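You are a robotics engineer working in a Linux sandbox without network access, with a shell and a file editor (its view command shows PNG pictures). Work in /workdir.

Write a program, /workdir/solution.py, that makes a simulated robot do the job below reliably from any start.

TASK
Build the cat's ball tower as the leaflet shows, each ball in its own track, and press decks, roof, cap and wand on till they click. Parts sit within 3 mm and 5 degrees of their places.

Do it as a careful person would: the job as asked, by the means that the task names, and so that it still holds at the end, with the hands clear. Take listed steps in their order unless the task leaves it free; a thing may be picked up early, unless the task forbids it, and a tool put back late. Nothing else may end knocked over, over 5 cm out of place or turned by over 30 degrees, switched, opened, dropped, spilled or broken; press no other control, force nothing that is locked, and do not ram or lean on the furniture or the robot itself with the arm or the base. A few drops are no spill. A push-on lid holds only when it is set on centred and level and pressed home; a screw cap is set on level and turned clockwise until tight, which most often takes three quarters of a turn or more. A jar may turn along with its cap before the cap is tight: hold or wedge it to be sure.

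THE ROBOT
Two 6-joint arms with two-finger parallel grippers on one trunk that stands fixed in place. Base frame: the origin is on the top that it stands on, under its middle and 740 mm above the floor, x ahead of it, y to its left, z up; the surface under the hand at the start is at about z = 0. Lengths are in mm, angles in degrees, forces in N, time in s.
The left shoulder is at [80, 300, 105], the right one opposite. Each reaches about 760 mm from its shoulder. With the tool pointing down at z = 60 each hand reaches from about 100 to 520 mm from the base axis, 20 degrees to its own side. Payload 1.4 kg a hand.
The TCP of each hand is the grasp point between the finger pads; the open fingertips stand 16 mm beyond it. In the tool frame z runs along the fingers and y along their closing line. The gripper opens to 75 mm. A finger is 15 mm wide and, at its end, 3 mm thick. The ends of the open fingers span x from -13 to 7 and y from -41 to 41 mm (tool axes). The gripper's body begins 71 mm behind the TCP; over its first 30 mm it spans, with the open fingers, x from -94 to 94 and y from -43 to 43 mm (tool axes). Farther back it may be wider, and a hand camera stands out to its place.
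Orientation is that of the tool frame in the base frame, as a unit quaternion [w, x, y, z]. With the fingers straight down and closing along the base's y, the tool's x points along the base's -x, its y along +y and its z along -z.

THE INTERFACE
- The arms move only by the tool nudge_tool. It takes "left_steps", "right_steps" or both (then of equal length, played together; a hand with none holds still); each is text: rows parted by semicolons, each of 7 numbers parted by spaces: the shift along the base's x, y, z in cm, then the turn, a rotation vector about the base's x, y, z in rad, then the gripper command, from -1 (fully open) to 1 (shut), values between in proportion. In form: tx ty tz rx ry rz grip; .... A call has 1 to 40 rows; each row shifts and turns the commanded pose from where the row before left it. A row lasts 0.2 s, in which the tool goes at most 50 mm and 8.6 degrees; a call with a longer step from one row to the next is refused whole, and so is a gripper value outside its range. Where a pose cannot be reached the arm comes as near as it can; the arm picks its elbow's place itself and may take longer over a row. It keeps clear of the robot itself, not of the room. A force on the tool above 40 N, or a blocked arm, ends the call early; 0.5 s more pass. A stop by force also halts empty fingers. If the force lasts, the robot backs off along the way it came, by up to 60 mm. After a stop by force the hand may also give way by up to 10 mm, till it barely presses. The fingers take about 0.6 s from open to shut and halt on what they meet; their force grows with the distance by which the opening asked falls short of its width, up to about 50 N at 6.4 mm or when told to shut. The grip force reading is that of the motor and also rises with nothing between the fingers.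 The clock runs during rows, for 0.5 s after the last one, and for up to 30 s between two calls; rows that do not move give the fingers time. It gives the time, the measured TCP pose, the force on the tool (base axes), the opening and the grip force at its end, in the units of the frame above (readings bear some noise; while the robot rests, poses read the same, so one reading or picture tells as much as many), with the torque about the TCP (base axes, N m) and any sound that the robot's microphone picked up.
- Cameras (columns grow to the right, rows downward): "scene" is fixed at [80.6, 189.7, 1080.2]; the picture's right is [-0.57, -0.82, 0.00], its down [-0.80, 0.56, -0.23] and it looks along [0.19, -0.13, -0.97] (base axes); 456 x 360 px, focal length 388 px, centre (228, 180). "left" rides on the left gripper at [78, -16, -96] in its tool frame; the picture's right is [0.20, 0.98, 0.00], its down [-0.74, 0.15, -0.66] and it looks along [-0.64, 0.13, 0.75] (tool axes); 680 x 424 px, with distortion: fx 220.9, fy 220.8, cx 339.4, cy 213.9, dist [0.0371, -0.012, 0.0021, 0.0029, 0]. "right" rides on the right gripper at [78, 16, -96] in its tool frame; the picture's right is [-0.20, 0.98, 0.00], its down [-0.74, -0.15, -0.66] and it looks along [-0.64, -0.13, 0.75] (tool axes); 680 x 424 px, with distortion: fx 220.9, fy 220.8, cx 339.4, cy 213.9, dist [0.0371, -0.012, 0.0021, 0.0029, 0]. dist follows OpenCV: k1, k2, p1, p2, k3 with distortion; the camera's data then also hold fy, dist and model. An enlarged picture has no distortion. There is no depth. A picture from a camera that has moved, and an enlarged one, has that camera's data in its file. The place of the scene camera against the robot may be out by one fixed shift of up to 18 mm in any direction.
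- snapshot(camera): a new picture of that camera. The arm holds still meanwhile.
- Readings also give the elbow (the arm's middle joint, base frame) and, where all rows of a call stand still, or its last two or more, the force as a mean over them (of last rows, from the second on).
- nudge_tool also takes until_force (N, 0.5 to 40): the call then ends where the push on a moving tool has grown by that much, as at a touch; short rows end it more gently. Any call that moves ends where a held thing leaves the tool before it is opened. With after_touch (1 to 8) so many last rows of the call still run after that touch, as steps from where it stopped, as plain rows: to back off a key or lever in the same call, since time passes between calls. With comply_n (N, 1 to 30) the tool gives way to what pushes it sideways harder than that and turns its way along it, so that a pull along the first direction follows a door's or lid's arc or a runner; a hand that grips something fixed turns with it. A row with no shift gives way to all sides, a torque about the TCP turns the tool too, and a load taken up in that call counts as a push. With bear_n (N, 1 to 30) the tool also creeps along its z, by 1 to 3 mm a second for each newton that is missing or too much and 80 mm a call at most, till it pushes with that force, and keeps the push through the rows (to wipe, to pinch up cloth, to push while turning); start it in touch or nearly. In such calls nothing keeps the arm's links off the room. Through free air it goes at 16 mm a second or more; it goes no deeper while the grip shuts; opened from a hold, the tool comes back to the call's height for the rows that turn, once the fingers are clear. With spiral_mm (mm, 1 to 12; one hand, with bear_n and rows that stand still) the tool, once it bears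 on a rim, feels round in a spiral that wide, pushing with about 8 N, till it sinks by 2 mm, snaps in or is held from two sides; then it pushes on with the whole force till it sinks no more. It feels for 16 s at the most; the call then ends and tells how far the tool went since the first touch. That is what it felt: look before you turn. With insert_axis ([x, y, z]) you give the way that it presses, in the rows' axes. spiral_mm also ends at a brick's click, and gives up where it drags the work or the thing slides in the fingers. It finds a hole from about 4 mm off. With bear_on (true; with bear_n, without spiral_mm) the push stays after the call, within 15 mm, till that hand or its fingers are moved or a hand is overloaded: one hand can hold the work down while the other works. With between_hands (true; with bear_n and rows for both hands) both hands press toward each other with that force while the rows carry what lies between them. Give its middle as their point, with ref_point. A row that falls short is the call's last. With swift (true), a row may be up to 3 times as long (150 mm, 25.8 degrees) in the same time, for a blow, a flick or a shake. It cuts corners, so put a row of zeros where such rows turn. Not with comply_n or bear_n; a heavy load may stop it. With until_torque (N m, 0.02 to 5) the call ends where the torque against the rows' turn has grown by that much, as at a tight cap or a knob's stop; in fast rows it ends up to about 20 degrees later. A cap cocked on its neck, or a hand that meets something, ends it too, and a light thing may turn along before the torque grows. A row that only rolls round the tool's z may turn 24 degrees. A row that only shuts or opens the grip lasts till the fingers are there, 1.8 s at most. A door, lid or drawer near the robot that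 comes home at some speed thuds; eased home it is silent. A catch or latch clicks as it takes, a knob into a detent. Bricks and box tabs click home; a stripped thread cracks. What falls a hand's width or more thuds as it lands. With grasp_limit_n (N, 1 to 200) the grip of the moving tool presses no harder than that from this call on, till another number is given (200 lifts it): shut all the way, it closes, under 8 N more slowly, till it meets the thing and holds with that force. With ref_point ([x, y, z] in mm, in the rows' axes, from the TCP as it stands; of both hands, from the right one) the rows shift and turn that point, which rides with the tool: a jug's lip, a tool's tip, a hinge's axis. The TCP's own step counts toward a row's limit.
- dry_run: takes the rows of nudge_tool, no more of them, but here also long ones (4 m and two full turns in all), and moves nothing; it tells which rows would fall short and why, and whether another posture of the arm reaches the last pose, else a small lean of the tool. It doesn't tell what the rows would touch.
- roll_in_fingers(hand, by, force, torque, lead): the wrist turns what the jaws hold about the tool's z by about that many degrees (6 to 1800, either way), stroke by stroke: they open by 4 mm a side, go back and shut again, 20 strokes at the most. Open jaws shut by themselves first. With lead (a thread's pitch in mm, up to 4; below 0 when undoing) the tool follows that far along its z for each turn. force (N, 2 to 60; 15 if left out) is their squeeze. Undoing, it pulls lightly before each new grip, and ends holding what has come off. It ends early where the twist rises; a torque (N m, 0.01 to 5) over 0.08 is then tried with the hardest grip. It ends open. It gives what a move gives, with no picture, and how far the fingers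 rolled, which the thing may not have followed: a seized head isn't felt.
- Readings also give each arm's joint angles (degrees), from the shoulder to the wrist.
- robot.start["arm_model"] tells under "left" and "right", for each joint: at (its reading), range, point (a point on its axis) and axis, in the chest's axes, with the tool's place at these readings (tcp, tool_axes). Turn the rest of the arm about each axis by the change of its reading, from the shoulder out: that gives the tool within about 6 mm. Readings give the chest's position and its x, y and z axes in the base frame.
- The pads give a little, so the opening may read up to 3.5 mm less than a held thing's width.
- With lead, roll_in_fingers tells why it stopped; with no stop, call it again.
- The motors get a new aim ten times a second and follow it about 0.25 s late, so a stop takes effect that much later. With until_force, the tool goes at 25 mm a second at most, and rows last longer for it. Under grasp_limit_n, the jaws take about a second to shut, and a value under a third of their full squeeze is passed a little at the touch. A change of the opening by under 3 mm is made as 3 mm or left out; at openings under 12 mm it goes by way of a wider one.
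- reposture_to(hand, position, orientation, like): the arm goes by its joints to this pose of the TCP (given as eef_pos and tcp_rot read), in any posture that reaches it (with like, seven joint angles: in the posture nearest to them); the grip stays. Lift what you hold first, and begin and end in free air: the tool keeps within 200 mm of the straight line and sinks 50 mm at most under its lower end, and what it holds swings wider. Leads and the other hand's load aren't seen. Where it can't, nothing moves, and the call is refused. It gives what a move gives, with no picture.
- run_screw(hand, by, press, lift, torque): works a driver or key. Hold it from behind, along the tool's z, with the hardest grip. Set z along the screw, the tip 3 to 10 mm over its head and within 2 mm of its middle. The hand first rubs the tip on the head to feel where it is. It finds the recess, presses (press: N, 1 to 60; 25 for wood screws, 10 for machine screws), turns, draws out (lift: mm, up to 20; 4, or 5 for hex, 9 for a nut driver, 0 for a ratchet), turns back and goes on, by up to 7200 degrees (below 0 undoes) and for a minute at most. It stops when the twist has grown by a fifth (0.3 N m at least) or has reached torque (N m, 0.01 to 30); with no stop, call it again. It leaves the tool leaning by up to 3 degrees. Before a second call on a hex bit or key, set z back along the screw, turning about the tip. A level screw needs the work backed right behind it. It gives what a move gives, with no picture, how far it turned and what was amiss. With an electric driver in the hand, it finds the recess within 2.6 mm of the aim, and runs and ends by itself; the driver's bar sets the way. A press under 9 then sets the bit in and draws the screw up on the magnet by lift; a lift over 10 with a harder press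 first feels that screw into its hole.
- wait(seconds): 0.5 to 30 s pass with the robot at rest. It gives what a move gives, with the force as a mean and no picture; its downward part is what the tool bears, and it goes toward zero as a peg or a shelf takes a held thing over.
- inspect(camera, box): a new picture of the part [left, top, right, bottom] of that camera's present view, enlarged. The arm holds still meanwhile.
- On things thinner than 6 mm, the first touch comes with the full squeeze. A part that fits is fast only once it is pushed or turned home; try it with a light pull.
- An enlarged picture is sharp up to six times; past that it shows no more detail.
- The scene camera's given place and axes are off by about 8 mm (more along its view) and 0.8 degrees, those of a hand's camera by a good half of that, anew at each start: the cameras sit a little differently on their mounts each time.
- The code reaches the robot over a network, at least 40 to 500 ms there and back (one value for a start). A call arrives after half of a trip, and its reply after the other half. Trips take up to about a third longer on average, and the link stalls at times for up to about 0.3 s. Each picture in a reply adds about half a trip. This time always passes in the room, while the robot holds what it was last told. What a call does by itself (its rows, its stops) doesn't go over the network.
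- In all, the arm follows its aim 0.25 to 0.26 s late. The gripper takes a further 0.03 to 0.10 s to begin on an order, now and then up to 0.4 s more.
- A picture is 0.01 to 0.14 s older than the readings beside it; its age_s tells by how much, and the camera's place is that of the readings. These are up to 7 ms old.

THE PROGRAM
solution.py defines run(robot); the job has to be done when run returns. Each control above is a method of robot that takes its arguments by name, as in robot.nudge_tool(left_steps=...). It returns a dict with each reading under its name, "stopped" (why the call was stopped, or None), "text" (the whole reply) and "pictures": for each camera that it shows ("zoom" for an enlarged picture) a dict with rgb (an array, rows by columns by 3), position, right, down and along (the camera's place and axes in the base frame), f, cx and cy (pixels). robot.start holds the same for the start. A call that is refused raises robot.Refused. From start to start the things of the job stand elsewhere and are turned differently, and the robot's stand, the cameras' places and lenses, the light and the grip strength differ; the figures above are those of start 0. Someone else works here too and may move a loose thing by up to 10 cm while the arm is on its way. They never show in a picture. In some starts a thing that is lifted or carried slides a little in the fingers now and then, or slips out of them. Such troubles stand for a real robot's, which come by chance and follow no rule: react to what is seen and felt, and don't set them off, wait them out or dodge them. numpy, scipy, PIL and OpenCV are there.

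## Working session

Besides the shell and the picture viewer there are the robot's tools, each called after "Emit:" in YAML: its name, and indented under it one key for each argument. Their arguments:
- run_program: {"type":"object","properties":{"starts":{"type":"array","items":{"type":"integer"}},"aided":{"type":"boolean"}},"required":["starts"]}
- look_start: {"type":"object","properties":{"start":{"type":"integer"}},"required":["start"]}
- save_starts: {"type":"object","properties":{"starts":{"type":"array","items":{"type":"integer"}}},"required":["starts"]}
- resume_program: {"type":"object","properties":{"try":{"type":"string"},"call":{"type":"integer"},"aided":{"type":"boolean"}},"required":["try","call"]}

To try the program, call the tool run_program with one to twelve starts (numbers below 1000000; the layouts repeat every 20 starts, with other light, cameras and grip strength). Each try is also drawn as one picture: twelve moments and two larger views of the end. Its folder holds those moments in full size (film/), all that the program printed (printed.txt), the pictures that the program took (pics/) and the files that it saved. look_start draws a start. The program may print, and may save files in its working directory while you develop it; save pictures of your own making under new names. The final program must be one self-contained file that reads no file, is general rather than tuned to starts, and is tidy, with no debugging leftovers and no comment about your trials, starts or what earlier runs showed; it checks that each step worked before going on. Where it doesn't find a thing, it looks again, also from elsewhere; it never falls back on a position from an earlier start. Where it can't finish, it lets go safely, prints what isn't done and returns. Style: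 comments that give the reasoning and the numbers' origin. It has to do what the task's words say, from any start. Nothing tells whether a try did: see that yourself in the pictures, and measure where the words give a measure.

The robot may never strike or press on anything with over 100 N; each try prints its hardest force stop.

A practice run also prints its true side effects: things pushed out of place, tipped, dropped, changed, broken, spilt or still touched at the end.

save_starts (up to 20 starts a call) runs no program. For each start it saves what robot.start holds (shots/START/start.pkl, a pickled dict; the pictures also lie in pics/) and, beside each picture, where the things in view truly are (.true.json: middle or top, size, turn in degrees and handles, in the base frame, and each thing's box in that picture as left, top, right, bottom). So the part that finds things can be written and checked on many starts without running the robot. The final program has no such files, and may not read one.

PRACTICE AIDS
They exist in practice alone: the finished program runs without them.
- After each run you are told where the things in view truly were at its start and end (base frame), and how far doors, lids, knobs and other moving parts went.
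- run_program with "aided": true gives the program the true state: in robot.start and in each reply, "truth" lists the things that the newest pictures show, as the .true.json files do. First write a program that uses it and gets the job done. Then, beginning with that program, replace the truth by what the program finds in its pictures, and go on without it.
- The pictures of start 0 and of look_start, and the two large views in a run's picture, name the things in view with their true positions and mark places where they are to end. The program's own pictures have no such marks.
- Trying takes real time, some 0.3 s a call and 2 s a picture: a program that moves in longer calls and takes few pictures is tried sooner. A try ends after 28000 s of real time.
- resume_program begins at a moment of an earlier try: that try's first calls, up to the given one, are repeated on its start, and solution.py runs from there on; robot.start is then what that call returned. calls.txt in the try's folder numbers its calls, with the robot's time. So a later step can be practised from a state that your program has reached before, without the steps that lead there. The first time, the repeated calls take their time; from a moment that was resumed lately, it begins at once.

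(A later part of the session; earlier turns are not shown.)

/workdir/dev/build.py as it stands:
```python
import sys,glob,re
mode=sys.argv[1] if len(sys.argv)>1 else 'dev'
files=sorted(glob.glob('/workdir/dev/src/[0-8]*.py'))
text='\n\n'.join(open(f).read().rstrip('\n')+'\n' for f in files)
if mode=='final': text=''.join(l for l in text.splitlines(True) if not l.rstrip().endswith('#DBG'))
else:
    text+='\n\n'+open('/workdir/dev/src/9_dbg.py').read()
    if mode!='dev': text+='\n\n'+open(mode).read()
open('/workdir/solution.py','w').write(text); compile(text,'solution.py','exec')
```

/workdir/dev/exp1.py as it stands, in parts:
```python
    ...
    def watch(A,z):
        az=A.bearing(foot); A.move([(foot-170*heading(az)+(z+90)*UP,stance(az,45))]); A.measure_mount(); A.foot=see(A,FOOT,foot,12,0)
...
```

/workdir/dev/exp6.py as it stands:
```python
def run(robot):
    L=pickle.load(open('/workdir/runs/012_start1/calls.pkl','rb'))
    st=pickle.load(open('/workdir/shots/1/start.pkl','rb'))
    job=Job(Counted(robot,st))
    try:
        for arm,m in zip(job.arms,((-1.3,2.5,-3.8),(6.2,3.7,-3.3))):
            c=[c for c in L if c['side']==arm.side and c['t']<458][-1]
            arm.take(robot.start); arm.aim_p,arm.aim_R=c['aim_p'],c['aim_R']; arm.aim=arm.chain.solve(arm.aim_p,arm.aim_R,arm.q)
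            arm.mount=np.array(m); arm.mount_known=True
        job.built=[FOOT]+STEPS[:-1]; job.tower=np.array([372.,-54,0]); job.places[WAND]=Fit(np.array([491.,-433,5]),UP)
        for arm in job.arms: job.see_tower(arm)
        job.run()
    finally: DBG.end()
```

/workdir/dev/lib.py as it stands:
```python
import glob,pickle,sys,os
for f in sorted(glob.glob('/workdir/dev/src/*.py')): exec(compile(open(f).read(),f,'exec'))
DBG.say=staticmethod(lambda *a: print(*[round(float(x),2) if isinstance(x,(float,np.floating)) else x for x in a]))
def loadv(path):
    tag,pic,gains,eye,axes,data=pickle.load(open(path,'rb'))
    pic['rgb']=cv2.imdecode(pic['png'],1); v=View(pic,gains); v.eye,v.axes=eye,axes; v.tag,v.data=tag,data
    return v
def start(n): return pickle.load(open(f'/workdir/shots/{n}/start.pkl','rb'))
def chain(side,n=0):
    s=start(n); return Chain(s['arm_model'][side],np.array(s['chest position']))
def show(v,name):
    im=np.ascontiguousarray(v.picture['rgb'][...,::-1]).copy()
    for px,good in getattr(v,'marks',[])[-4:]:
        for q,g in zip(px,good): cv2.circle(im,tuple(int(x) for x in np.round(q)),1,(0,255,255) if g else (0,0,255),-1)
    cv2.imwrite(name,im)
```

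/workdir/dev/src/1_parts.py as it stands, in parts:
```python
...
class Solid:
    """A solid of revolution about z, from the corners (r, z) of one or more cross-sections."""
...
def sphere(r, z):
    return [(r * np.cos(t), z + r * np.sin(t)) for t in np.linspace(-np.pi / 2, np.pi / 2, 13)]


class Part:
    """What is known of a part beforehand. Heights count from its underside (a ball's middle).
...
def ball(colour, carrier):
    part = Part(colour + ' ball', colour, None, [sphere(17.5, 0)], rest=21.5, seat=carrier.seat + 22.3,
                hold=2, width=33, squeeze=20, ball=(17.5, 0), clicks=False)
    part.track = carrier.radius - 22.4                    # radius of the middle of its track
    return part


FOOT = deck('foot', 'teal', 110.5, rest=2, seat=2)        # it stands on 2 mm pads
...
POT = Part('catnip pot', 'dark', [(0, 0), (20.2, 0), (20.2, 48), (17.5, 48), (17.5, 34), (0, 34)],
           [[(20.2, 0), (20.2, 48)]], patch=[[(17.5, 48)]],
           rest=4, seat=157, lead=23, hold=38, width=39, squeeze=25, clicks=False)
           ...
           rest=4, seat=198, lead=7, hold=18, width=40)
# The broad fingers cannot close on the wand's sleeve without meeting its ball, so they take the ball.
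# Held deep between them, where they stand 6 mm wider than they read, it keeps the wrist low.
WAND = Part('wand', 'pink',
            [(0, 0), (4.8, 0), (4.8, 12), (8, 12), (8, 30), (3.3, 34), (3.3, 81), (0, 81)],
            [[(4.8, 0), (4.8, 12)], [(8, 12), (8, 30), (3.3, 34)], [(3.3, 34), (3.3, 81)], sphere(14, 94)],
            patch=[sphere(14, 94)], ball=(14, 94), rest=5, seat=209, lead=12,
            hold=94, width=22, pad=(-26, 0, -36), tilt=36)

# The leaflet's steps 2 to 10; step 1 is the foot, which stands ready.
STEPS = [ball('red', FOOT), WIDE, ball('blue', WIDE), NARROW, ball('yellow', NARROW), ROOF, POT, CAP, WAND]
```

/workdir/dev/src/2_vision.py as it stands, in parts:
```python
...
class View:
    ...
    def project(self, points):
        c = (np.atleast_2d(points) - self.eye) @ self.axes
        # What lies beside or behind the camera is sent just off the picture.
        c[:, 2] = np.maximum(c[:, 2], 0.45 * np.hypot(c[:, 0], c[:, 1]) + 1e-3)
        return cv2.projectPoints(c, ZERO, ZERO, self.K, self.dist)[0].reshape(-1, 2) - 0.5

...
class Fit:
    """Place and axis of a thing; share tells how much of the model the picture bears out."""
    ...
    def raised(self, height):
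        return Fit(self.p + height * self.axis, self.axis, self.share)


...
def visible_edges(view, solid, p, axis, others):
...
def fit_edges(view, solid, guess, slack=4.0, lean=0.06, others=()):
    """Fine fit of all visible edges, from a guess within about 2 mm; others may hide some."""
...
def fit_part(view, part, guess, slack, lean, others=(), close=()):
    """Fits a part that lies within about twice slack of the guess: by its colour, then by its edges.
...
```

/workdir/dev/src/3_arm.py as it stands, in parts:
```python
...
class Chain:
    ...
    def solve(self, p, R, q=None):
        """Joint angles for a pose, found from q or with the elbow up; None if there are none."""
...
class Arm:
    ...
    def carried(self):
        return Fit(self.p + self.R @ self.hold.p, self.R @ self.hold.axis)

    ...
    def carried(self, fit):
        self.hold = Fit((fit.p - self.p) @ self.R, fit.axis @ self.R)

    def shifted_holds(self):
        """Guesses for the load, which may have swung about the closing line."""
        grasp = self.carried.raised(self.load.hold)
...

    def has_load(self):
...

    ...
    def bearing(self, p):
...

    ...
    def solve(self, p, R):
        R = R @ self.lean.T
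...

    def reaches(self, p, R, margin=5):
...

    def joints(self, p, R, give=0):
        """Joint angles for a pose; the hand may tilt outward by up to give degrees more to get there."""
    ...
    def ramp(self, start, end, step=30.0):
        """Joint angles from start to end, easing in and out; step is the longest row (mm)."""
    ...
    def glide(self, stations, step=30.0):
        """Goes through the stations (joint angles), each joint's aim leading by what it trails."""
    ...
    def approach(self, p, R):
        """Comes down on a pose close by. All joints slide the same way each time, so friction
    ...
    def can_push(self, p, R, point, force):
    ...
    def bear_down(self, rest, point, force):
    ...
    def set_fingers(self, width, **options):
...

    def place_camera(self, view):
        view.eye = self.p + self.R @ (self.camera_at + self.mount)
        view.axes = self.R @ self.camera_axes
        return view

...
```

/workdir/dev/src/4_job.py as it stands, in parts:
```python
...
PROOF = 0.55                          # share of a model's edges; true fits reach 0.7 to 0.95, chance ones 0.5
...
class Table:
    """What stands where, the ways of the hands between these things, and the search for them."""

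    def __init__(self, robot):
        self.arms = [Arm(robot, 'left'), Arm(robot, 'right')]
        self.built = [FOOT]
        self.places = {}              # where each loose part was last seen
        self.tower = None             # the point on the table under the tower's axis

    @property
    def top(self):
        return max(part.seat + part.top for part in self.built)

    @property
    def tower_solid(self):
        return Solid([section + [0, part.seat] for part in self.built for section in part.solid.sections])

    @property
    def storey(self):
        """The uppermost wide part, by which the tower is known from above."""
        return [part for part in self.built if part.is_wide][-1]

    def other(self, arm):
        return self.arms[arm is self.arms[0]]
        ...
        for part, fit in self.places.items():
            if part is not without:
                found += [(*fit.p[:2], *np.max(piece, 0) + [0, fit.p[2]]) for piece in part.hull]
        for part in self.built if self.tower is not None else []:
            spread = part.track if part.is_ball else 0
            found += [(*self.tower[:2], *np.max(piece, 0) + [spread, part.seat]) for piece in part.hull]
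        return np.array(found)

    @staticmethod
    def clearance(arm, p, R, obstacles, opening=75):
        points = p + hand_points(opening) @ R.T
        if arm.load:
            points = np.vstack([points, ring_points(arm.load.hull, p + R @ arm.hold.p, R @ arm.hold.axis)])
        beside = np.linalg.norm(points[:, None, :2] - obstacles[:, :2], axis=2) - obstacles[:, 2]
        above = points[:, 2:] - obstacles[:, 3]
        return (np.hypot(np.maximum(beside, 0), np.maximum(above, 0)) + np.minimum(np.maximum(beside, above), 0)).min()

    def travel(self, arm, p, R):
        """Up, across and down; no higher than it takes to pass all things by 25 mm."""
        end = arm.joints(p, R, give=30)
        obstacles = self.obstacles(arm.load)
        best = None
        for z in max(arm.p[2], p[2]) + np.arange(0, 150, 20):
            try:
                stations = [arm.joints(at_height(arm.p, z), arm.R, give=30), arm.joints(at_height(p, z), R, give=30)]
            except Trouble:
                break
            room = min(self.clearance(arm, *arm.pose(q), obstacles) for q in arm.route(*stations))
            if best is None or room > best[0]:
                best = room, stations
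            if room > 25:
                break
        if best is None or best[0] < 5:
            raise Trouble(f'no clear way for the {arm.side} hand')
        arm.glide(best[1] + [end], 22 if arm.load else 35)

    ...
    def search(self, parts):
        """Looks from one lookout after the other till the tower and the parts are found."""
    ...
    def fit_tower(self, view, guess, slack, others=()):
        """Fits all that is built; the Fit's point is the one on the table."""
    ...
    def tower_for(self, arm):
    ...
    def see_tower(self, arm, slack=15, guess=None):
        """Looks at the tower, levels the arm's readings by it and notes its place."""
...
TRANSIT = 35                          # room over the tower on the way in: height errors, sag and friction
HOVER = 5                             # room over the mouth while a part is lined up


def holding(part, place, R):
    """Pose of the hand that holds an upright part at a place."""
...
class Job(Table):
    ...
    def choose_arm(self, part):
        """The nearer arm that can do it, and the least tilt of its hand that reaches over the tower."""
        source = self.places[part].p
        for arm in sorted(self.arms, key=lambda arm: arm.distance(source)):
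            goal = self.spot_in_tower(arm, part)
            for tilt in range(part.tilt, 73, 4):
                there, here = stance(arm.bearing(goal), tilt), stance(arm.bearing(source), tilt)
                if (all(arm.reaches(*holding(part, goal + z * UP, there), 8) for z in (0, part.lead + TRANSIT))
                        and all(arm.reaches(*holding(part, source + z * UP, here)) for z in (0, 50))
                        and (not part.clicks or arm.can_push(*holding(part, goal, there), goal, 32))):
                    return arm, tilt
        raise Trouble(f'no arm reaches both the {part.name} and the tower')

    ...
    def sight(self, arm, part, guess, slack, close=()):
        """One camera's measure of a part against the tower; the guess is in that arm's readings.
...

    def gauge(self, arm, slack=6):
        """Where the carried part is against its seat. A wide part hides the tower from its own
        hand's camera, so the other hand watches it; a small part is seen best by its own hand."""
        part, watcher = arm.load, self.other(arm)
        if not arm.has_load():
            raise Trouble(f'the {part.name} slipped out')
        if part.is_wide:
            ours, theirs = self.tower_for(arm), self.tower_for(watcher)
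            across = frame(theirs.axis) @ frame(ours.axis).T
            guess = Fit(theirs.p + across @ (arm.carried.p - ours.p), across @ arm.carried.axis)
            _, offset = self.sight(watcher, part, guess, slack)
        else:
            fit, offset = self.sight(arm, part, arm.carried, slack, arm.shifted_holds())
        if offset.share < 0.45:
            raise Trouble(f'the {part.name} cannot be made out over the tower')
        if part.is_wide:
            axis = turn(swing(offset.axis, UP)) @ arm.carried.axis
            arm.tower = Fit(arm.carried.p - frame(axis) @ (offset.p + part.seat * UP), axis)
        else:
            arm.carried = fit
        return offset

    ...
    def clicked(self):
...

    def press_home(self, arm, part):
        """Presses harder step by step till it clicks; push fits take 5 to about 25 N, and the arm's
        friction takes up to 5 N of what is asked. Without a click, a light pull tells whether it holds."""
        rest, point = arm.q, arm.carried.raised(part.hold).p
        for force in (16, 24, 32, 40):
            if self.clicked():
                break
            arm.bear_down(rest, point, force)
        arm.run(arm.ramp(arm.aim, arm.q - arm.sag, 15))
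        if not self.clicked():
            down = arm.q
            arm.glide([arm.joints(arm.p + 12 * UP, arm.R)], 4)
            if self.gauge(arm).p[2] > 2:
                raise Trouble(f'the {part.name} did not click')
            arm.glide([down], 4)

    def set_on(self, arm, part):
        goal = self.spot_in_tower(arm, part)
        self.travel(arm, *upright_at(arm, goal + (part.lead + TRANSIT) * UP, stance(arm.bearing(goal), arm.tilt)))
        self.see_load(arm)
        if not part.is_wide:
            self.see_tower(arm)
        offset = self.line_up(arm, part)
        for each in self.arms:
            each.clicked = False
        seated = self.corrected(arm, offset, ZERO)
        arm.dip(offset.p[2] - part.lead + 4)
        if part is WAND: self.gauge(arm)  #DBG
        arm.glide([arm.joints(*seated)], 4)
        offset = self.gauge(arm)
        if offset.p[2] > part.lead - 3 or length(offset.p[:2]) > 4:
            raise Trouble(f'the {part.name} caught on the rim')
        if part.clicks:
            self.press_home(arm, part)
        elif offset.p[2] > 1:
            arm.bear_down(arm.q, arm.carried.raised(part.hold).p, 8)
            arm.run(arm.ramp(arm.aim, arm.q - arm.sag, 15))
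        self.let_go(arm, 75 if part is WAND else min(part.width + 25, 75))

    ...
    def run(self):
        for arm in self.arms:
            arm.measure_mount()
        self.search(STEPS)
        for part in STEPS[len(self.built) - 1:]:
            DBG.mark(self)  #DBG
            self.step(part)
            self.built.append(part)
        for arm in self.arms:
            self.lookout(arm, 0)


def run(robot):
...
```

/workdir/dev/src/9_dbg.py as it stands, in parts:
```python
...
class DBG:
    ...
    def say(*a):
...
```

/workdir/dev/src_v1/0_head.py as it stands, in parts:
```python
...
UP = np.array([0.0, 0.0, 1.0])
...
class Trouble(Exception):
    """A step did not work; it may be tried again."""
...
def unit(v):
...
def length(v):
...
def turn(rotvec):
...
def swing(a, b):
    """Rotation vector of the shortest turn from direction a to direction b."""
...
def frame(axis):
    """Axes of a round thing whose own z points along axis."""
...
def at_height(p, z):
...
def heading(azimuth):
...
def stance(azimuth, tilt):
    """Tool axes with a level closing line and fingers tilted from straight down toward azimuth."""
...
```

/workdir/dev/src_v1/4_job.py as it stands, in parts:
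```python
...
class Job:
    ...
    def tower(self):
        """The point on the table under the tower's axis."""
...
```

View /workdir/pics/a.png

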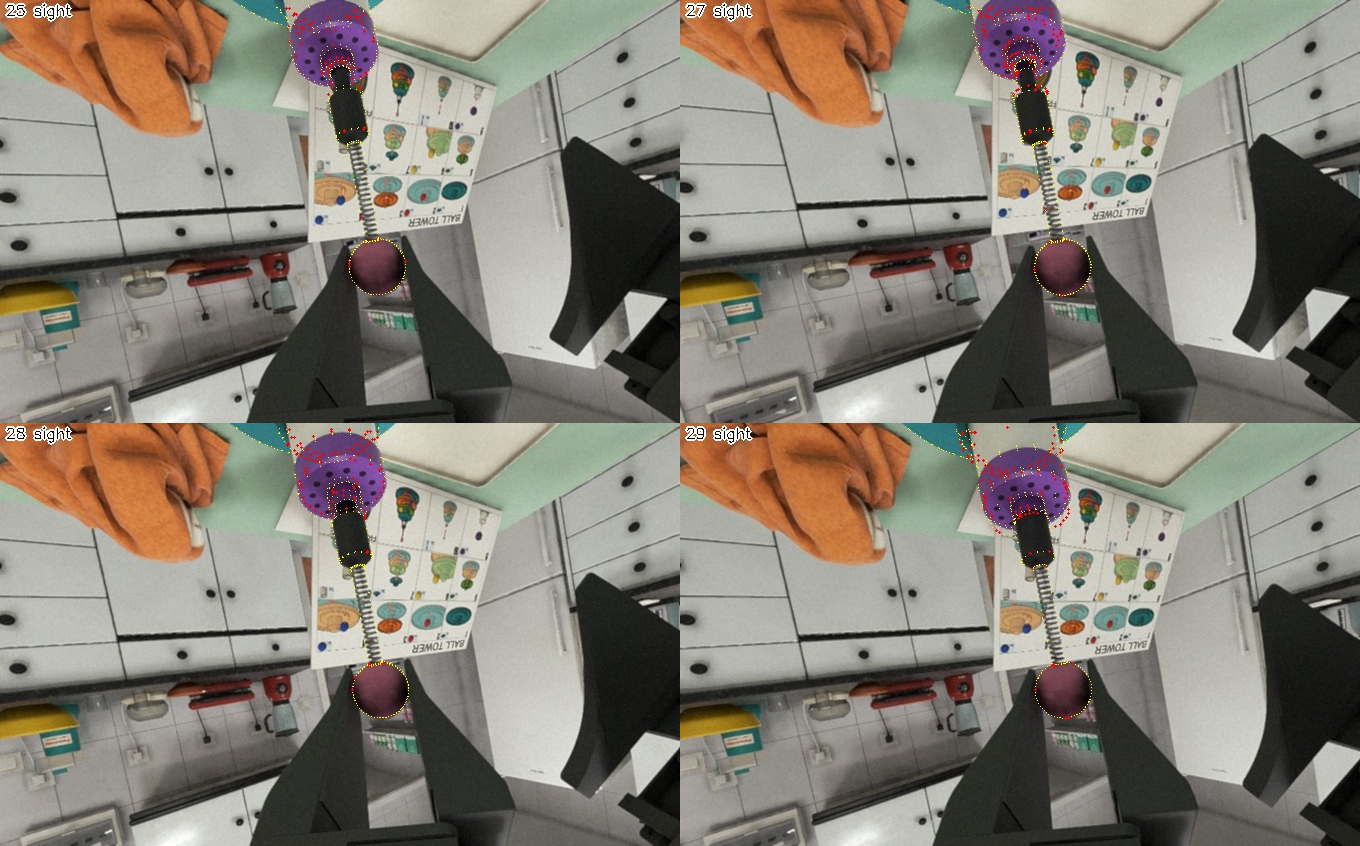

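```bash
cd /workdir
python3 - <<'E'
p='/workdir/dev/src/1_parts.py'; s=open(p).read()
s=s.replace("""# The broad fingers cannot close on the wand's sleeve without meeting its ball, so they take the ball.
# Held deep between them, where they stand 6 mm wider than they read, it keeps the wrist low.""","# The broad fingers cannot close on the wand's sleeve without meeting its ball, so they take the ball.")
s=s.replace("seat=209, lead=12,\n            hold=94, width=22, pad=(-26, 0, -36), tilt=36)","seat=210, lead=11,\n            hold=94, width=24.5, pad=(-2, 0, 3), tilt=36)")
open(p,'w').write(s)
p='/workdir/dev/src/4_job.py'; s=open(p).read()
s=s.replace("stations = [arm.joints(at_height(arm.p, z), arm.R, give=30), arm.joints(at_height(p, z), R, give=30)]","stations = [arm.joints(at_height(arm.p, z), arm.R, give=51), arm.joints(at_height(p, z), R, give=51)]")
s=s.replace("and (not part.clicks or arm.can_push(*holding(part, goal, there), goal, 32))):","and arm.can_push(*holding(part, goal, there), goal, 36 if part.clicks and part is not WAND else 8)):")
old=s[s.index("    def gauge(self"):s.index("    @staticmethod\n    def corrected")]
new='''    def watch(self, arm, slack):
        """The other hand's sight of this hand's load."""
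        watcher = self.other(arm)
        ours, theirs = self.tower_for(arm), self.tower_for(watcher)
        across = frame(theirs.axis) @ frame(ours.axis).T
        guess = Fit(theirs.p + across @ (arm.carried.p - ours.p), across @ arm.carried.axis)
        return self.sight(watcher, arm.load, guess, slack)[1]

    def gauge(self, arm, slack=6):
        """Where the carried part is against its seat.

        A wide part hides the tower from its own hand's camera, so the other hand watches it. Pot
        and cap are seen best by their own hand. Under the long wand that camera sees too little
        of the tower for more than left and right, which is just what the watcher judges worst.
        """
        part = arm.load
        if not arm.has_load():
            raise Trouble(f'the {part.name} slipped out')
        if part.is_wide:
            offset = self.watch(arm, slack)
        else:
            fit, offset = self.sight(arm, part, arm.carried, slack, arm.shifted_holds())
            if offset.share > 0.45:
                arm.carried = fit
            if part is WAND and offset.share > 0.45:
                side = self.watch(arm, slack)
                across = heading(arm.bearing(self.tower) + 90)
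                line = unit(self.tower + part.seat * UP - self.other(arm).eye)
                weights = np.outer(across, across), np.eye(3) - np.outer(line, line)
                if side.share > 0.45:
                    p, axis = (ours + np.linalg.solve(sum(weights) + 0.03 * np.eye(3), weights[1] @ (theirs - ours))
                               for ours, theirs in ((offset.p, side.p), (offset.axis, side.axis)))
                    offset = Fit(p, unit(axis), offset.share)
                    DBG.say('   fused', offset.p, np.degrees(swing(UP, offset.axis))[:2])  #DBG
        if offset.share < 0.45:
            raise Trouble(f'the {part.name} cannot be made out over the tower')
        axis = turn(swing(offset.axis, UP)) @ arm.carried.axis
        arm.tower = Fit(arm.carried.p - frame(axis) @ (offset.p + part.seat * UP), axis)
        return offset

'''
s=s.replace(old,new)
old=s[s.index("    def press_home(self"):s.index("    def set_on(self")]
new='''    def press(self, arm, forces):
        """Presses harder step by step, till there is a click or the robot stops the arm."""
        rest, point = arm.q, arm.carried.raised(arm.load.hold).p
        try:
            for force in forces:
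                if not self.clicked():
                    arm.bear_down(rest, point, force)
                    if arm.clicked: DBG.say('SNAP', arm.load.name, force, arm.force)  #DBG
        except Trouble:
            if not arm.has_load():
                raise
        arm.run(arm.ramp(arm.aim, arm.q - arm.sag, 15))

    def press_home(self, arm, part):
        """Push fits take up to about 25 N, and the arm's give and friction use up a quarter of what
        is asked. Without a click, a light pull tells whether the part holds."""
        self.press(arm, (16, 20, 24, 28, 32, 36, 40))
        if not self.clicked():
            down = arm.q
            arm.glide([arm.joints(arm.p + 12 * UP, arm.R, give=9)], 4)
            if self.gauge(arm).p[2] > 2:
                raise Trouble(f'the {part.name} did not click')
            arm.glide([down], 4)

    def take_deeper(self, arm):
        """Takes the wand anew, now that it stands in its hole. Only the soft fingertips keep it
        from swinging on the way, but through them the press would overload the wrist."""
        arm.load, wand = None, arm.carried
        arm.set_fingers(75)
        for tilt in range(32, 61, 4):
            R = stance(arm.bearing(wand.p), tilt)
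            p = wand.raised(WAND.hold).p - R @ DEEP
            if arm.reaches(p + 25 * UP, R) and arm.can_push(p, R, wand.p, 36):
                break
        arm.glide([arm.joints(p, R)], 12)
        for _ in range(4):
            self.see_tower(arm, 8)
            wand, offset = self.sight(arm, WAND, arm.tower.raised(WAND.seat), 4)
            if offset.share < PROOF or offset.p[2] > 6:
                raise Trouble('the wand does not stand in its hole')
            p = wand.raised(WAND.hold).p - R @ DEEP
            if length(arm.p - p) < 6 and abs((arm.p - p) @ R[:, 1]) < 1.5:
                break
            arm.approach(p, R)
        arm.set_fingers(0)
        arm.load, arm.carried = WAND, wand

'''
s=s.replace(old,new)
s=s.replace('''        if part.clicks:
            self.press_home(arm, part)
        elif offset.p[2] > 1:
            arm.bear_down(arm.q, arm.carried.raised(part.hold).p, 8)
            arm.run(arm.ramp(arm.aim, arm.q - arm.sag, 15))
''','''        if offset.p[2] > 2 and part in (POT, WAND):
            self.press(arm, [8])
        if part is WAND and not self.clicked():
            self.take_deeper(arm)
        if part.clicks:
            self.press_home(arm, part)
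''')
s=s.replace('''HOVER = 5                             # room over the mouth while a part is lined up
''','''HOVER = 5                             # room over the mouth while a part is lined up
DEEP = np.array([-20.0, 0, -38])      # well inside the fingers' triangle, 19 mm clear of the gripper's body
''')
s=s.replace("self.search(STEPS)\n        for part in STEPS[len(self.built) - 1:]:","self.search(STEPS[len(self.built) - 1:])\n        for part in STEPS[len(self.built) - 1:]:")
open(p,'w').write(s)
p='/workdir/dev/src/3_arm.py'; s=open(p).read()
s=s.replace('''    def place_camera(self, view):
        view.eye = self.p + self.R @ (self.camera_at + self.mount)
        view.axes = self.R @ self.camera_axes
''','''    @property
    def eye(self):
        return self.p + self.R @ (self.camera_at + self.mount)

    def place_camera(self, view):
        view.eye, view.axes = self.eye, self.R @ self.camera_axes
''')
open(p,'w').write(s)
E
python3 dev/build.py dev/exp6.py
```

```text
(no output)
```

Emit:
resume_program:
  try: "012_start1"
  call: 309
  aided: true

```text
start 1: the program ran to its end; ended at 550 s after 54 calls; force stops 0; side effects: none; picture: runs/016_start1/film.png
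truly, at the start (base frame, mm): ball tower foot middle [372.0, -54.0, 30.0], turned -92.0 degrees; track ball middle [274.0, 274.0, 22.0], turned -87.0 degrees; track ball middle [278.0, 204.0, 22.0], turned -87.0 degrees; track ball middle [283.0, 134.0, 22.0], turned -87.0 degrees; catnip pot middle [266.0, -239.0, 28.0], turned -95.0 degrees; wide deck middle [431.0, 213.0, 33.0], turned -87.0 degrees; narrow deck middle [447.0, -321.0, 33.0], turned -95.0 degrees; tower roof middle [296.0, -370.0, 24.0], turned -95.0 degrees; vented cap middle [338.0, -246.0, 16.0], turned -95.0 degrees; teaser wand middle [491.0, -433.0, 59.0], turned -95.0 degrees; parts tray middle [380.0, -335.0, 9.0], turned -95.0 degrees; parts tray middle [386.0, 210.0, 7.0], turned -87.0 degrees; leaflet middle [664.0, 256.0, 133.0], turned -90.0 degrees; orange t-shirt middle [673.0, -141.0, 32.0], its own corners (two of the hem, then the upper outer ends) [[594.0, -145.0, 1.0], [666.0, -137.0, 1.0], [722.0, -239.0, 1.0], [618.0, -64.0, 1.0]], the middle of its top edge [757.0, -164.0, 5.0], 21% lying open
truly, at the end (base frame, mm): ball tower foot middle [372.0, -54.0, 30.0], turned -92.0 degrees; track ball middle [311.0, 10.0, 24.0], turned -139.0 degrees; track ball middle [323.0, -2.0, 70.0], turned -113.0 degrees; track ball middle [332.0, -12.0, 116.0], turned -100.0 degrees; catnip pot middle [372.0, -54.0, 181.0], turned -44.0 degrees; wide deck middle [372.0, -54.0, 77.0], turned -123.0 degrees; narrow deck middle [372.0, -54.0, 123.0], turned -53.0 degrees; tower roof middle [372.0, -54.0, 160.0], turned -41.0 degrees; vented cap middle [372.0, -54.0, 210.0], turned -127.0 degrees; teaser wand middle [372.0, -54.0, 264.0], turned -39.0 degrees; parts tray middle [380.0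, -335.0, 9.0], turned -95.0 degrees; parts tray middle [386.0, 210.0, 7.0], turned -87.0 degrees; leaflet middle [664.0, 256.0, 133.0], turned -90.0 degrees; orange t-shirt middle [673.0, -141.0, 32.0], its own corners (two of the hem, then the upper outer ends) [[594.0, -145.0, 1.0], [666.0, -137.0, 1.0], [722.0, -239.0, 1.0], [618.0, -64.0, 1.0]], the middle of its top edge [757.0, -164.0, 5.0], 21% lying open
```

```bash
cd /workdir; sed 's/TRUE \[372.0, -54.0\] 0.0 tilt 0//' runs/016_start1/log.txt | cut -c1-165 | tail -n +14 | head -90
```

```text
     . 478.3 r 2 [ 490.2 -426.6  139. ] e [-0.4  0.8  1.2] [ 0.7 -0.  -0.1] F [-0.8 -0.5  0.9] w 50.5 
     . 481.1 r 11 [ 489.7 -426.4   98.3] e [-1.1  0.4 -0.3] [ 0.6  0.1 -0. ] F [-0.8 -0.6 -0.6] w 50.5 
     . 482.8 r 2 [ 489.7 -426.5   98.4] e [-1.1  0.3 -0.2] [ 0.6  0.1 -0. ] F [-1.8  0.2  0.6] w 26.2 
     . 485.4 r 10 [ 490.8 -426.2  137.9] e [ 0.   0.8 -5.6] [0.7 0.3 0. ] F [-0.8 -0.4 -0.3] w 26.2 
load wand [-0.5 -0.9  0.1] [ 0.5  1.  -0.6] pad [-4.9  0.4  4.1] 0.83 TRUE [492.0, -433.0] 44.0 tilt 1 [v7]
     . 494.4 r 40 [ 413.2 -111.8  345.5] e [ 2.3  0.2 -6.8] [-0.2  1.5 -0.1] F [3.1 1.5 3.7] w 26.2 
     . 497.0 r 10 [370.6 -62.7 347.1] e [ 1.8  2.4 -2.1] [0.3 0.3 0.7] F [1.3 0.8 1.7] w 26.2 
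load wand [-0.1 -0.2 -0.2] [ 0.1  0.2 -0.1] pad [-5.2  0.4  4.1] 0.87 TRUE [374.0, -52.0] 253.0 tilt 2 [v8]
tower right [-4.8  4.8  1.9] 1.16 0.91  [v9]
   sight right wand [ 3.7  1.  43.4] [-1.  -1.1] 0.93 0.95 surprise [-0.1  0.  -0.2] TRUE [374.0, -52.0] 253.0 tilt 2  [v10]
   sight left wand [ 5.9 -0.2 43.1] [-2.4 -3.2] 0.82 0.88 surprise [3.4 0.6 1.9] TRUE [374.0, -52.0] 253.0 tilt 2  [v11]
   fused [ 4.4  1.5 44.1] [-0.6 -1.6]
gauge wand gap 33.15 miss 25.47 slant 1.74
     . 501.4 r 12 [361.5 -70.3 325.3] e [-1.3 -0.4 -1.3] [ 0.   0.6 -0.1] F [-2.5 -0.8 -2.6] w 26.2 
   sight right wand [-7.5 -5.1 22.2] [-0.9  0.5] 0.87 0.94 surprise [ 0.6  0.  -0.1] TRUE [363.0, -60.0] 233.0 tilt 1  [v12]
   sight left wand [-6.4 -7.6 22.4] [-1.1 -0.8] 0.79 0.86 surprise [ 1.4 -2.5  0.2] TRUE [363.0, -60.0] 233.0 tilt 1  [v13]
   fused [-8.2 -5.6 23.6] [-0.5 -0.2]
gauge wand gap 12.65 miss 2.31 slant 0.5
     . 505.2 r 11 [367.6 -66.8 316.2] e [-1.1 -0.  -2.4] [0.  0.5 0.1] F [-2.3 -2.6 -4. ] w 26.2 
   sight right wand [-2.7 -1.7 13.3] [-1.1  1.3] 0.89 0.9 surprise [-1.  -0.6  0.1] TRUE [369.0, -56.0] 224.0 tilt 0  [v14]
   sight left wand [-2.1 -1.7 13.2] [0.4 0.4] 0.8 0.86 surprise [0.8 0.1 0. ] TRUE [369.0, -56.0] 224.0 tilt 0  [v15]
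   fused [-2.4 -1.4 13.4] [-0.1  0. ]
gauge wand gap 2.4 miss 1.42 slant 0.13
     . 509.3 r 12 [367.9 -66.9 318.8] e [-0.9  0.1 -2.1] [-0.1  0.7 -0. ] F [2.1 0.3 2. ] w 26.2 
   sight right wand [-5.2 -3.3 15.7] [-2.2  4.3] 0.88 0.95 surprise [-3.3 -1.4  0.2] TRUE [370.0, -56.0] 226.0 tilt 0  [v16]
   sight left wand [-2.6 -1.3 15.2] [2.7 3.3] 0.77 0.87 surprise [ 2.5  2.1 -0.3] TRUE [370.0, -56.0] 226.0 tilt 0  [v17]
   fused [-2.7 -1.4 15.3] [0.3 1.1]
gauge wand gap 4.28 miss 0.68 slant 1.15
     . 511.9 r 5 [371.8 -64.5 311.2] e [-3.4 -1.8  4.1] [ 0.4  0.  -0. ] F [-0.9  0.5  0.5] w 26.2 
   sight right wand [-0.2 -0.6  8.3] [-1.7  2.1] 0.94 0.92 surprise [ 3.8  1.4 -0.1] TRUE [373.0, -54.0] 218.0 tilt 1  [v18]
   sight left wand [ 1.3 -1.4  7.2] [-1.1  1. ] 0.78 0.86 surprise [ 1.5 -0.9 -1. ] TRUE [373.0, -54.0] 218.0 tilt 1  [v19]
   fused [ 0.3 -0.2  8. ] [-1.   1.2]
     . 515.0 r 7 [368.2 -65.4 303.3] e [-0.6  0.4 -2.2] [-0.1  0.8 -0.2] F [-0.3 -0.2 -0.7] w 26.2 
   sight right wand [-2.6 -2.   1. ] [-2.   1.4] 0.93 0.91 surprise [-2.1 -1.1  0.1] TRUE [371.0, -54.0] 211.0 tilt 1  [v20]
   sight left wand [-0.8  0.6 -1.1] [3.3 2.5] 0.77 0.88 surprise [ 2.   2.5 -2.1] TRUE [371.0, -54.0] 211.0 tilt 1  [v21]
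   fused [-0.3 -0.2 -1.4] [-0.3 -0.7]
     . 517.2 r 2 [368.  -65.3 303.3] e [-0.8  0.5 -2.2] [-0.1  0.8 -0.1] F [2.  0.4 2.4] w 74.8 
     . 519.6 r 9 [383.2 -55.2 262.5] e [ 1.   0.1 -2. ] [0.2 0.4 0.2] F [-0.6 -1.1 -1. ] w 74.8 
tower right [10.6  6.4 -0.5] 0.3 0.81  [v22]
   sight right wand [-3.  -2.1  0.9] [-1.4  2.1] 0.95 0.91 surprise [-2.7 -2.   0.7] TRUE [372.0, -55.0] 211.0 tilt 0  [v23]
     . 523.6 r 12 [381.1 -55.6 264.1] e [-0.8 -0.7 -0.5] [0.1 0.5 0.2] F [1.8 0.7 2.3] w 74.8 
tower right [ 0.3  0.2 -0. ] 0.06 0.81  [v24]
   sight right wand [-3. -2.  1.] [-1.3  2. ] 0.93 0.91 surprise [-2.7 -1.9  0.7] TRUE [372.0, -55.0] 211.0 tilt 0  [v25]
     . 526.0 r 2 [381.3 -55.9 264.3] e [-0.6 -1.  -0.5] [0.2 0.5 0.1] F [1.8 0.  1. ] w 22.4 
     . 528.5 r 10 [381.3 -58.2 261. ] e [27.4 21.2 56.7] [ 10.  -12.7   0.2] F [ 0.6 -0.5 14.3] w 22.4 
     . 529.9 r 4 [381.4 -58.5 259.5] e [35.9 28.  67.5] [ 12.6 -16.    0.3] F [-1.3  0.  16.9] w 22.4 
     . 531.1 r 3 [381.7 -58.5 253.8] e [44.9 35.1 72.9] [ 14.6 -18.6   0.3] F [ 0.   0.2 19.3] w 22.4  heard: snap
SNAP wand 24 [ 0.   0.2 19.3]
     . 533.7 r 10 [382.1 -55.7 262.7] e [-0.4  2.3  8.1] [ 1.8 -0.7  0.1] F [0.6 0.4 3.6] w 22.4 
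     . 535.1 r 2 [382.2 -56.8 260.6] e [-0.3  1.2  6. ] [ 1.6 -0.5  0.1] F [-0.6 -0.3  0. ] w 75.1 
     . 538.1 r 12 [362.  -72.2 338. ] e [ 1.9  1.5 -3. ] [0.1 0.7 0.2] F [2.8 2.  4.1] w 75.1 
   sight left wand [-0.1 -0.4 -1.1] [0.  0.1] 0.95 0.86 surprise [ 0.4 -0.2 -0.5] TRUE [372.0, -54.0] 210.0 tilt 0  [v26]
     . 544.5 l 26 [275.  300.5 164.2] e [-0.1  0.6 -0.8] [0.3 0.2 0.2] F [ 0.4 -1.2  0.2] w 75.1 
     . 550.4 r 26 [ 276.8 -300.6  163.3] e [ 0.5  0.1 -1.7] [ 0.3  0.1 -0.2] F [1.6 0.1 0.7] w 75.1 
```

```bash
cd /workdir && cat > /tmp/t.py <<'E'
import sys,time; sys.path.insert(0,'dev')
from lib import *
allp=[FOOT]+STEPS
class J(Table):
    def __init__(s,n): s.built=allp[:n]
j=J(9)
ims=[]
for n,dz in ((23,1),(26,0),(10,None),(11,None)):
    v=loadv(f'runs/016_start1/v/{n:03d}.pkl')
    (gp,ga),(tp,ta),nb=v.data
    t=j.fit_tower(v,Fit(tp,ta),4,[(WAND.solid,Fit(gp,ga))])
    w=t.raised(209.5+dz) if dz is not None else fit_edges(v,WAND.solid,Fit(gp,ga))
    # rectify onto plane through the axis
    side=unit(np.cross(w.axis,w.p-v.eye)); s=8
    U,Z=np.meshgrid(np.arange(-20,20,1/s),np.arange(115,-10,-1/s))
    P=w.p+U[...,None]*side+Z[...,None]*w.axis
    px=v.project(P.reshape(-1,3)).reshape(*U.shape,2).astype(np.float32)
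    im=cv2.remap(v.picture['rgb'],px[...,0],px[...,1],cv2.INTER_CUBIC)
    im=(255*(im/255.)**0.6).astype(np.uint8)
    pts,_=visible_edges(v,WAND.solid,w.p,w.axis,[])
    nrm=np.cross(side,w.axis); r=unit(pts-v.eye); Q=v.eye+r*(((w.p-v.eye)@nrm)/(r@nrm))[:,None]-w.p
    for q in Q: cv2.circle(im,(int((q@side+20)*s),int((115-q@w.axis)*s)),1,(255,255,0),-1)
    ims.append(im)
cv2.imwrite('pics/a.png',np.hstack(ims)[...,::-1])
E
python3 /tmp/t.py
```

```text
(no output)
```

View /workdir/pics/a.png

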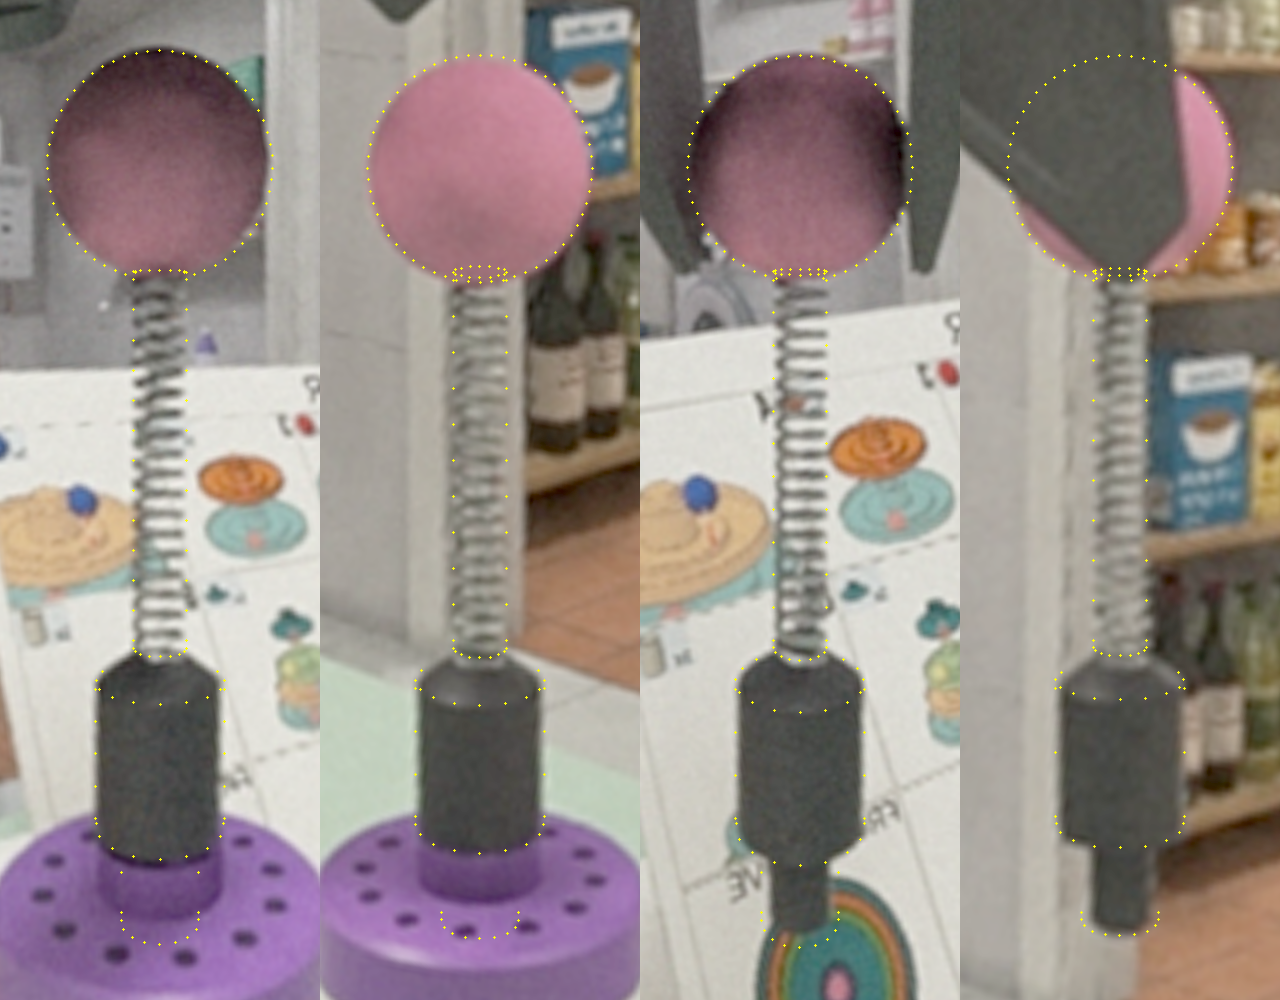

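```bash
cd /workdir && cat > /tmp/t.py <<'E'
import sys,time; sys.path.insert(0,'dev')
from lib import *
allp=[FOOT]+STEPS
class J(Table):
    def __init__(s,n): s.built=allp[:n]
j=J(9)
V=[]
for n in (10,11,12,13,14,15,16,17,18,19,20,21,23,25,26):
    v=loadv(f'runs/016_start1/v/{n:03d}.pkl')
    (gp,ga),(tp,ta),nb=v.data
    t=j.fit_tower(v,Fit(tp,ta),4,[(WAND.solid,Fit(gp,ga))]); V.append((n,v,Fit(gp,ga),t))
res=[]
for rs,rb,top in ((8,14,30),(7.8,14,30),(7.6,14,30),(7.7,13.8,30)):
    WAND.solid=Solid([[(0,0),(3.7,0),(3.7,11.5),(rs,11.5),(rs,top),(3.3,top+4),(0,top+4)]],(rb,94))
    out=[]
    for n,v,g,t in V:
        f=fit_part(v,WAND,g,4,0.06,[(j.tower_solid,t)],[g]); A=frame(t.axis); o=(f.p-t.p)@A-209.5*UP; b=heading(38.3); c=heading(128.3)
        out.append(f'{o@b:5.1f}{o@c:5.1f}{o[2]:5.1f} {np.degrees((f.axis@A)@b):4.1f} {f.share:.2f}')
    res.append(out)
for k,(n,*_) in enumerate(V): print(n,' | '.join(r[k] for r in res))
E
python3 /tmp/t.py
```

```text
10   4.3 -1.8 44.3 -0.0 0.96 |   4.1 -1.8 44.3 -0.0 0.98 |   4.0 -1.7 44.3 -0.0 0.98 |   4.2 -1.8 44.3 -1.4 0.98
11   4.4 -2.5 43.8 -1.1 0.80 |   4.3 -2.2 43.9 -1.1 0.78 |   4.3 -1.9 44.0 -1.2 0.80 |   4.3 -2.2 44.1 -1.2 0.79
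12  -8.8  0.6 22.9  1.3 0.91 |  -9.2  0.7 22.9  1.3 0.90 |  -9.3  0.7 23.0  1.2 0.91 |  -8.9  0.7 23.0 -0.3 0.92
13  -9.7 -0.5 23.5  0.0 0.83 |  -9.8  0.1 23.7 -0.1 0.81 |  -9.8  0.4 23.8 -0.2 0.78 |  -9.8  0.9 24.1 -0.2 0.82
14  -2.2  0.2 14.1  1.3 0.86 |  -5.2  0.8 14.2  3.0 0.88 |  -5.3  0.8 14.2  3.1 0.87 |  -5.2  0.8 14.2  2.2 0.87
15  -2.3 -1.5 14.1 -0.2 0.77 |  -2.4 -1.1 14.3 -0.2 0.77 |  -2.5  0.1 14.7 -0.3 0.77 |  -2.5 -0.7 14.7 -0.3 0.79
16  -1.7 -0.6 16.3  1.3 0.91 |  -1.9 -0.6 16.4  1.4 0.90 |  -2.0 -0.6 16.4  1.3 0.88 |  -1.8 -0.6 16.4  0.0 0.90
17  -2.1 -3.0 16.3  0.1 0.76 |  -2.9  3.1 16.4  0.6 0.76 |  -2.9  4.2 16.8  0.4 0.71 |  -3.0  4.2 16.8  0.4 0.74
18   1.3 -0.6  9.0  2.0 0.94 |  -0.2 -0.4  9.1  3.2 0.97 |  -1.2 -0.2  9.1  3.6 0.96 |   0.4 -0.5  9.1  1.3 0.93
19   0.1 -1.3  7.9  1.5 0.75 |   0.1 -1.2  8.1  1.5 0.75 |   0.0 -0.3  8.3  1.4 0.75 |   0.1 -1.2  8.5  1.3 0.75
20  -3.2 -0.0  1.7  2.7 0.94 |  -3.4  0.0  1.8  2.6 0.94 |  -4.0  0.1  1.8  3.0 0.96 |  -3.1  0.1  1.7  1.4 0.92
21  -0.3  1.9  1.0 -0.6 0.75 |  -0.4  2.7  1.5 -0.8 0.75 |  -0.4  3.3  1.6 -0.8 0.76 |  -0.4  3.2  2.0 -0.9 0.76
23  -3.1  0.2  1.5  2.1 0.97 |  -3.5  0.2  1.5  2.4 0.97 |  -4.1  0.4  1.5  2.7 0.98 |  -2.6  0.1  1.3  1.1 0.97
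25  -2.2 -0.0  1.3  1.2 0.92 |  -2.8  0.1  1.4  1.6 0.92 |  -3.3  0.2  1.5  2.0 0.92 |  -2.1  0.0  1.2  0.4 0.92
26   0.2 -1.9 -0.7 -0.1 0.99 |  -0.2  0.6 -0.5  0.1 0.99 |   0.0 -1.1 -0.5 -0.1 0.97 |   0.0 -0.3  0.2 -0.3 1.00
```

```bash
cd /workdir && python3 - <<'E'
p='/workdir/dev/src/1_parts.py'; s=open(p).read()
i=s.index("WAND = Part("); j=s.index("# The leaflet's steps")
s=s[:i]+'''WAND = Part('wand', 'pink', [(0, 0), (3.7, 0), (3.7, 11.5), (7.7, 11.5), (7.7, 30), (3.3, 34), (0, 34)],
            [[(3.7, 0), (3.7, 11.5)], [(8, 11.5), (8, 30), (3.3, 34)], [(3.3, 34), (3.3, 81)], sphere(14, 94)],
            patch=[sphere(14, 94)], ball=(13.8, 94), rest=5, seat=209.5, lead=11.5,
            hold=94, width=24.5, pad=(-2, 0, 3), tilt=36)

'''+s[j:]
open(p,'w').write(s)
E
cat > dev/summ.py <<'E'
import sys,glob,re,os
for d in sorted(glob.glob(f'/workdir/runs/{sys.argv[1]}_start*'),key=lambda d:int(d.split('start')[1])):
    L=open(d+'/log.txt').read().split('\n')
    t=[l.split()[1] for l in L if l.startswith('     .')]
    snaps=' '.join(l.split()[1][0]+re.search(r' (\d+) \[',l).group(1) for l in L if l.startswith('SNAP'))
    ng=[];
    for l in L:
        if l.startswith('====='): ng.append(0)
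        if l.startswith('gauge'): ng[-1]+=1
    print(os.path.basename(d),'t',t[-1],'pics',len(glob.glob(d+'/v/*.jpg')),'snaps',snaps,'gauges',ng,[l[:30] for l in L if l.startswith('END')])
    part=''
    for k,l in enumerate(L):
        if l.startswith('====='): part=l[6:]
        if l.startswith('TROUBLE') or 'Error' in l or re.search('heard: (?!snap)',l): print('    ',k+1,part,':',l[:60] if l.startswith('TROUBLE') else l[-110:], l[60:200] if l.startswith('TROUBLE') else '')
E
python3 dev/build.py dev; nproc
```

```text
2
```

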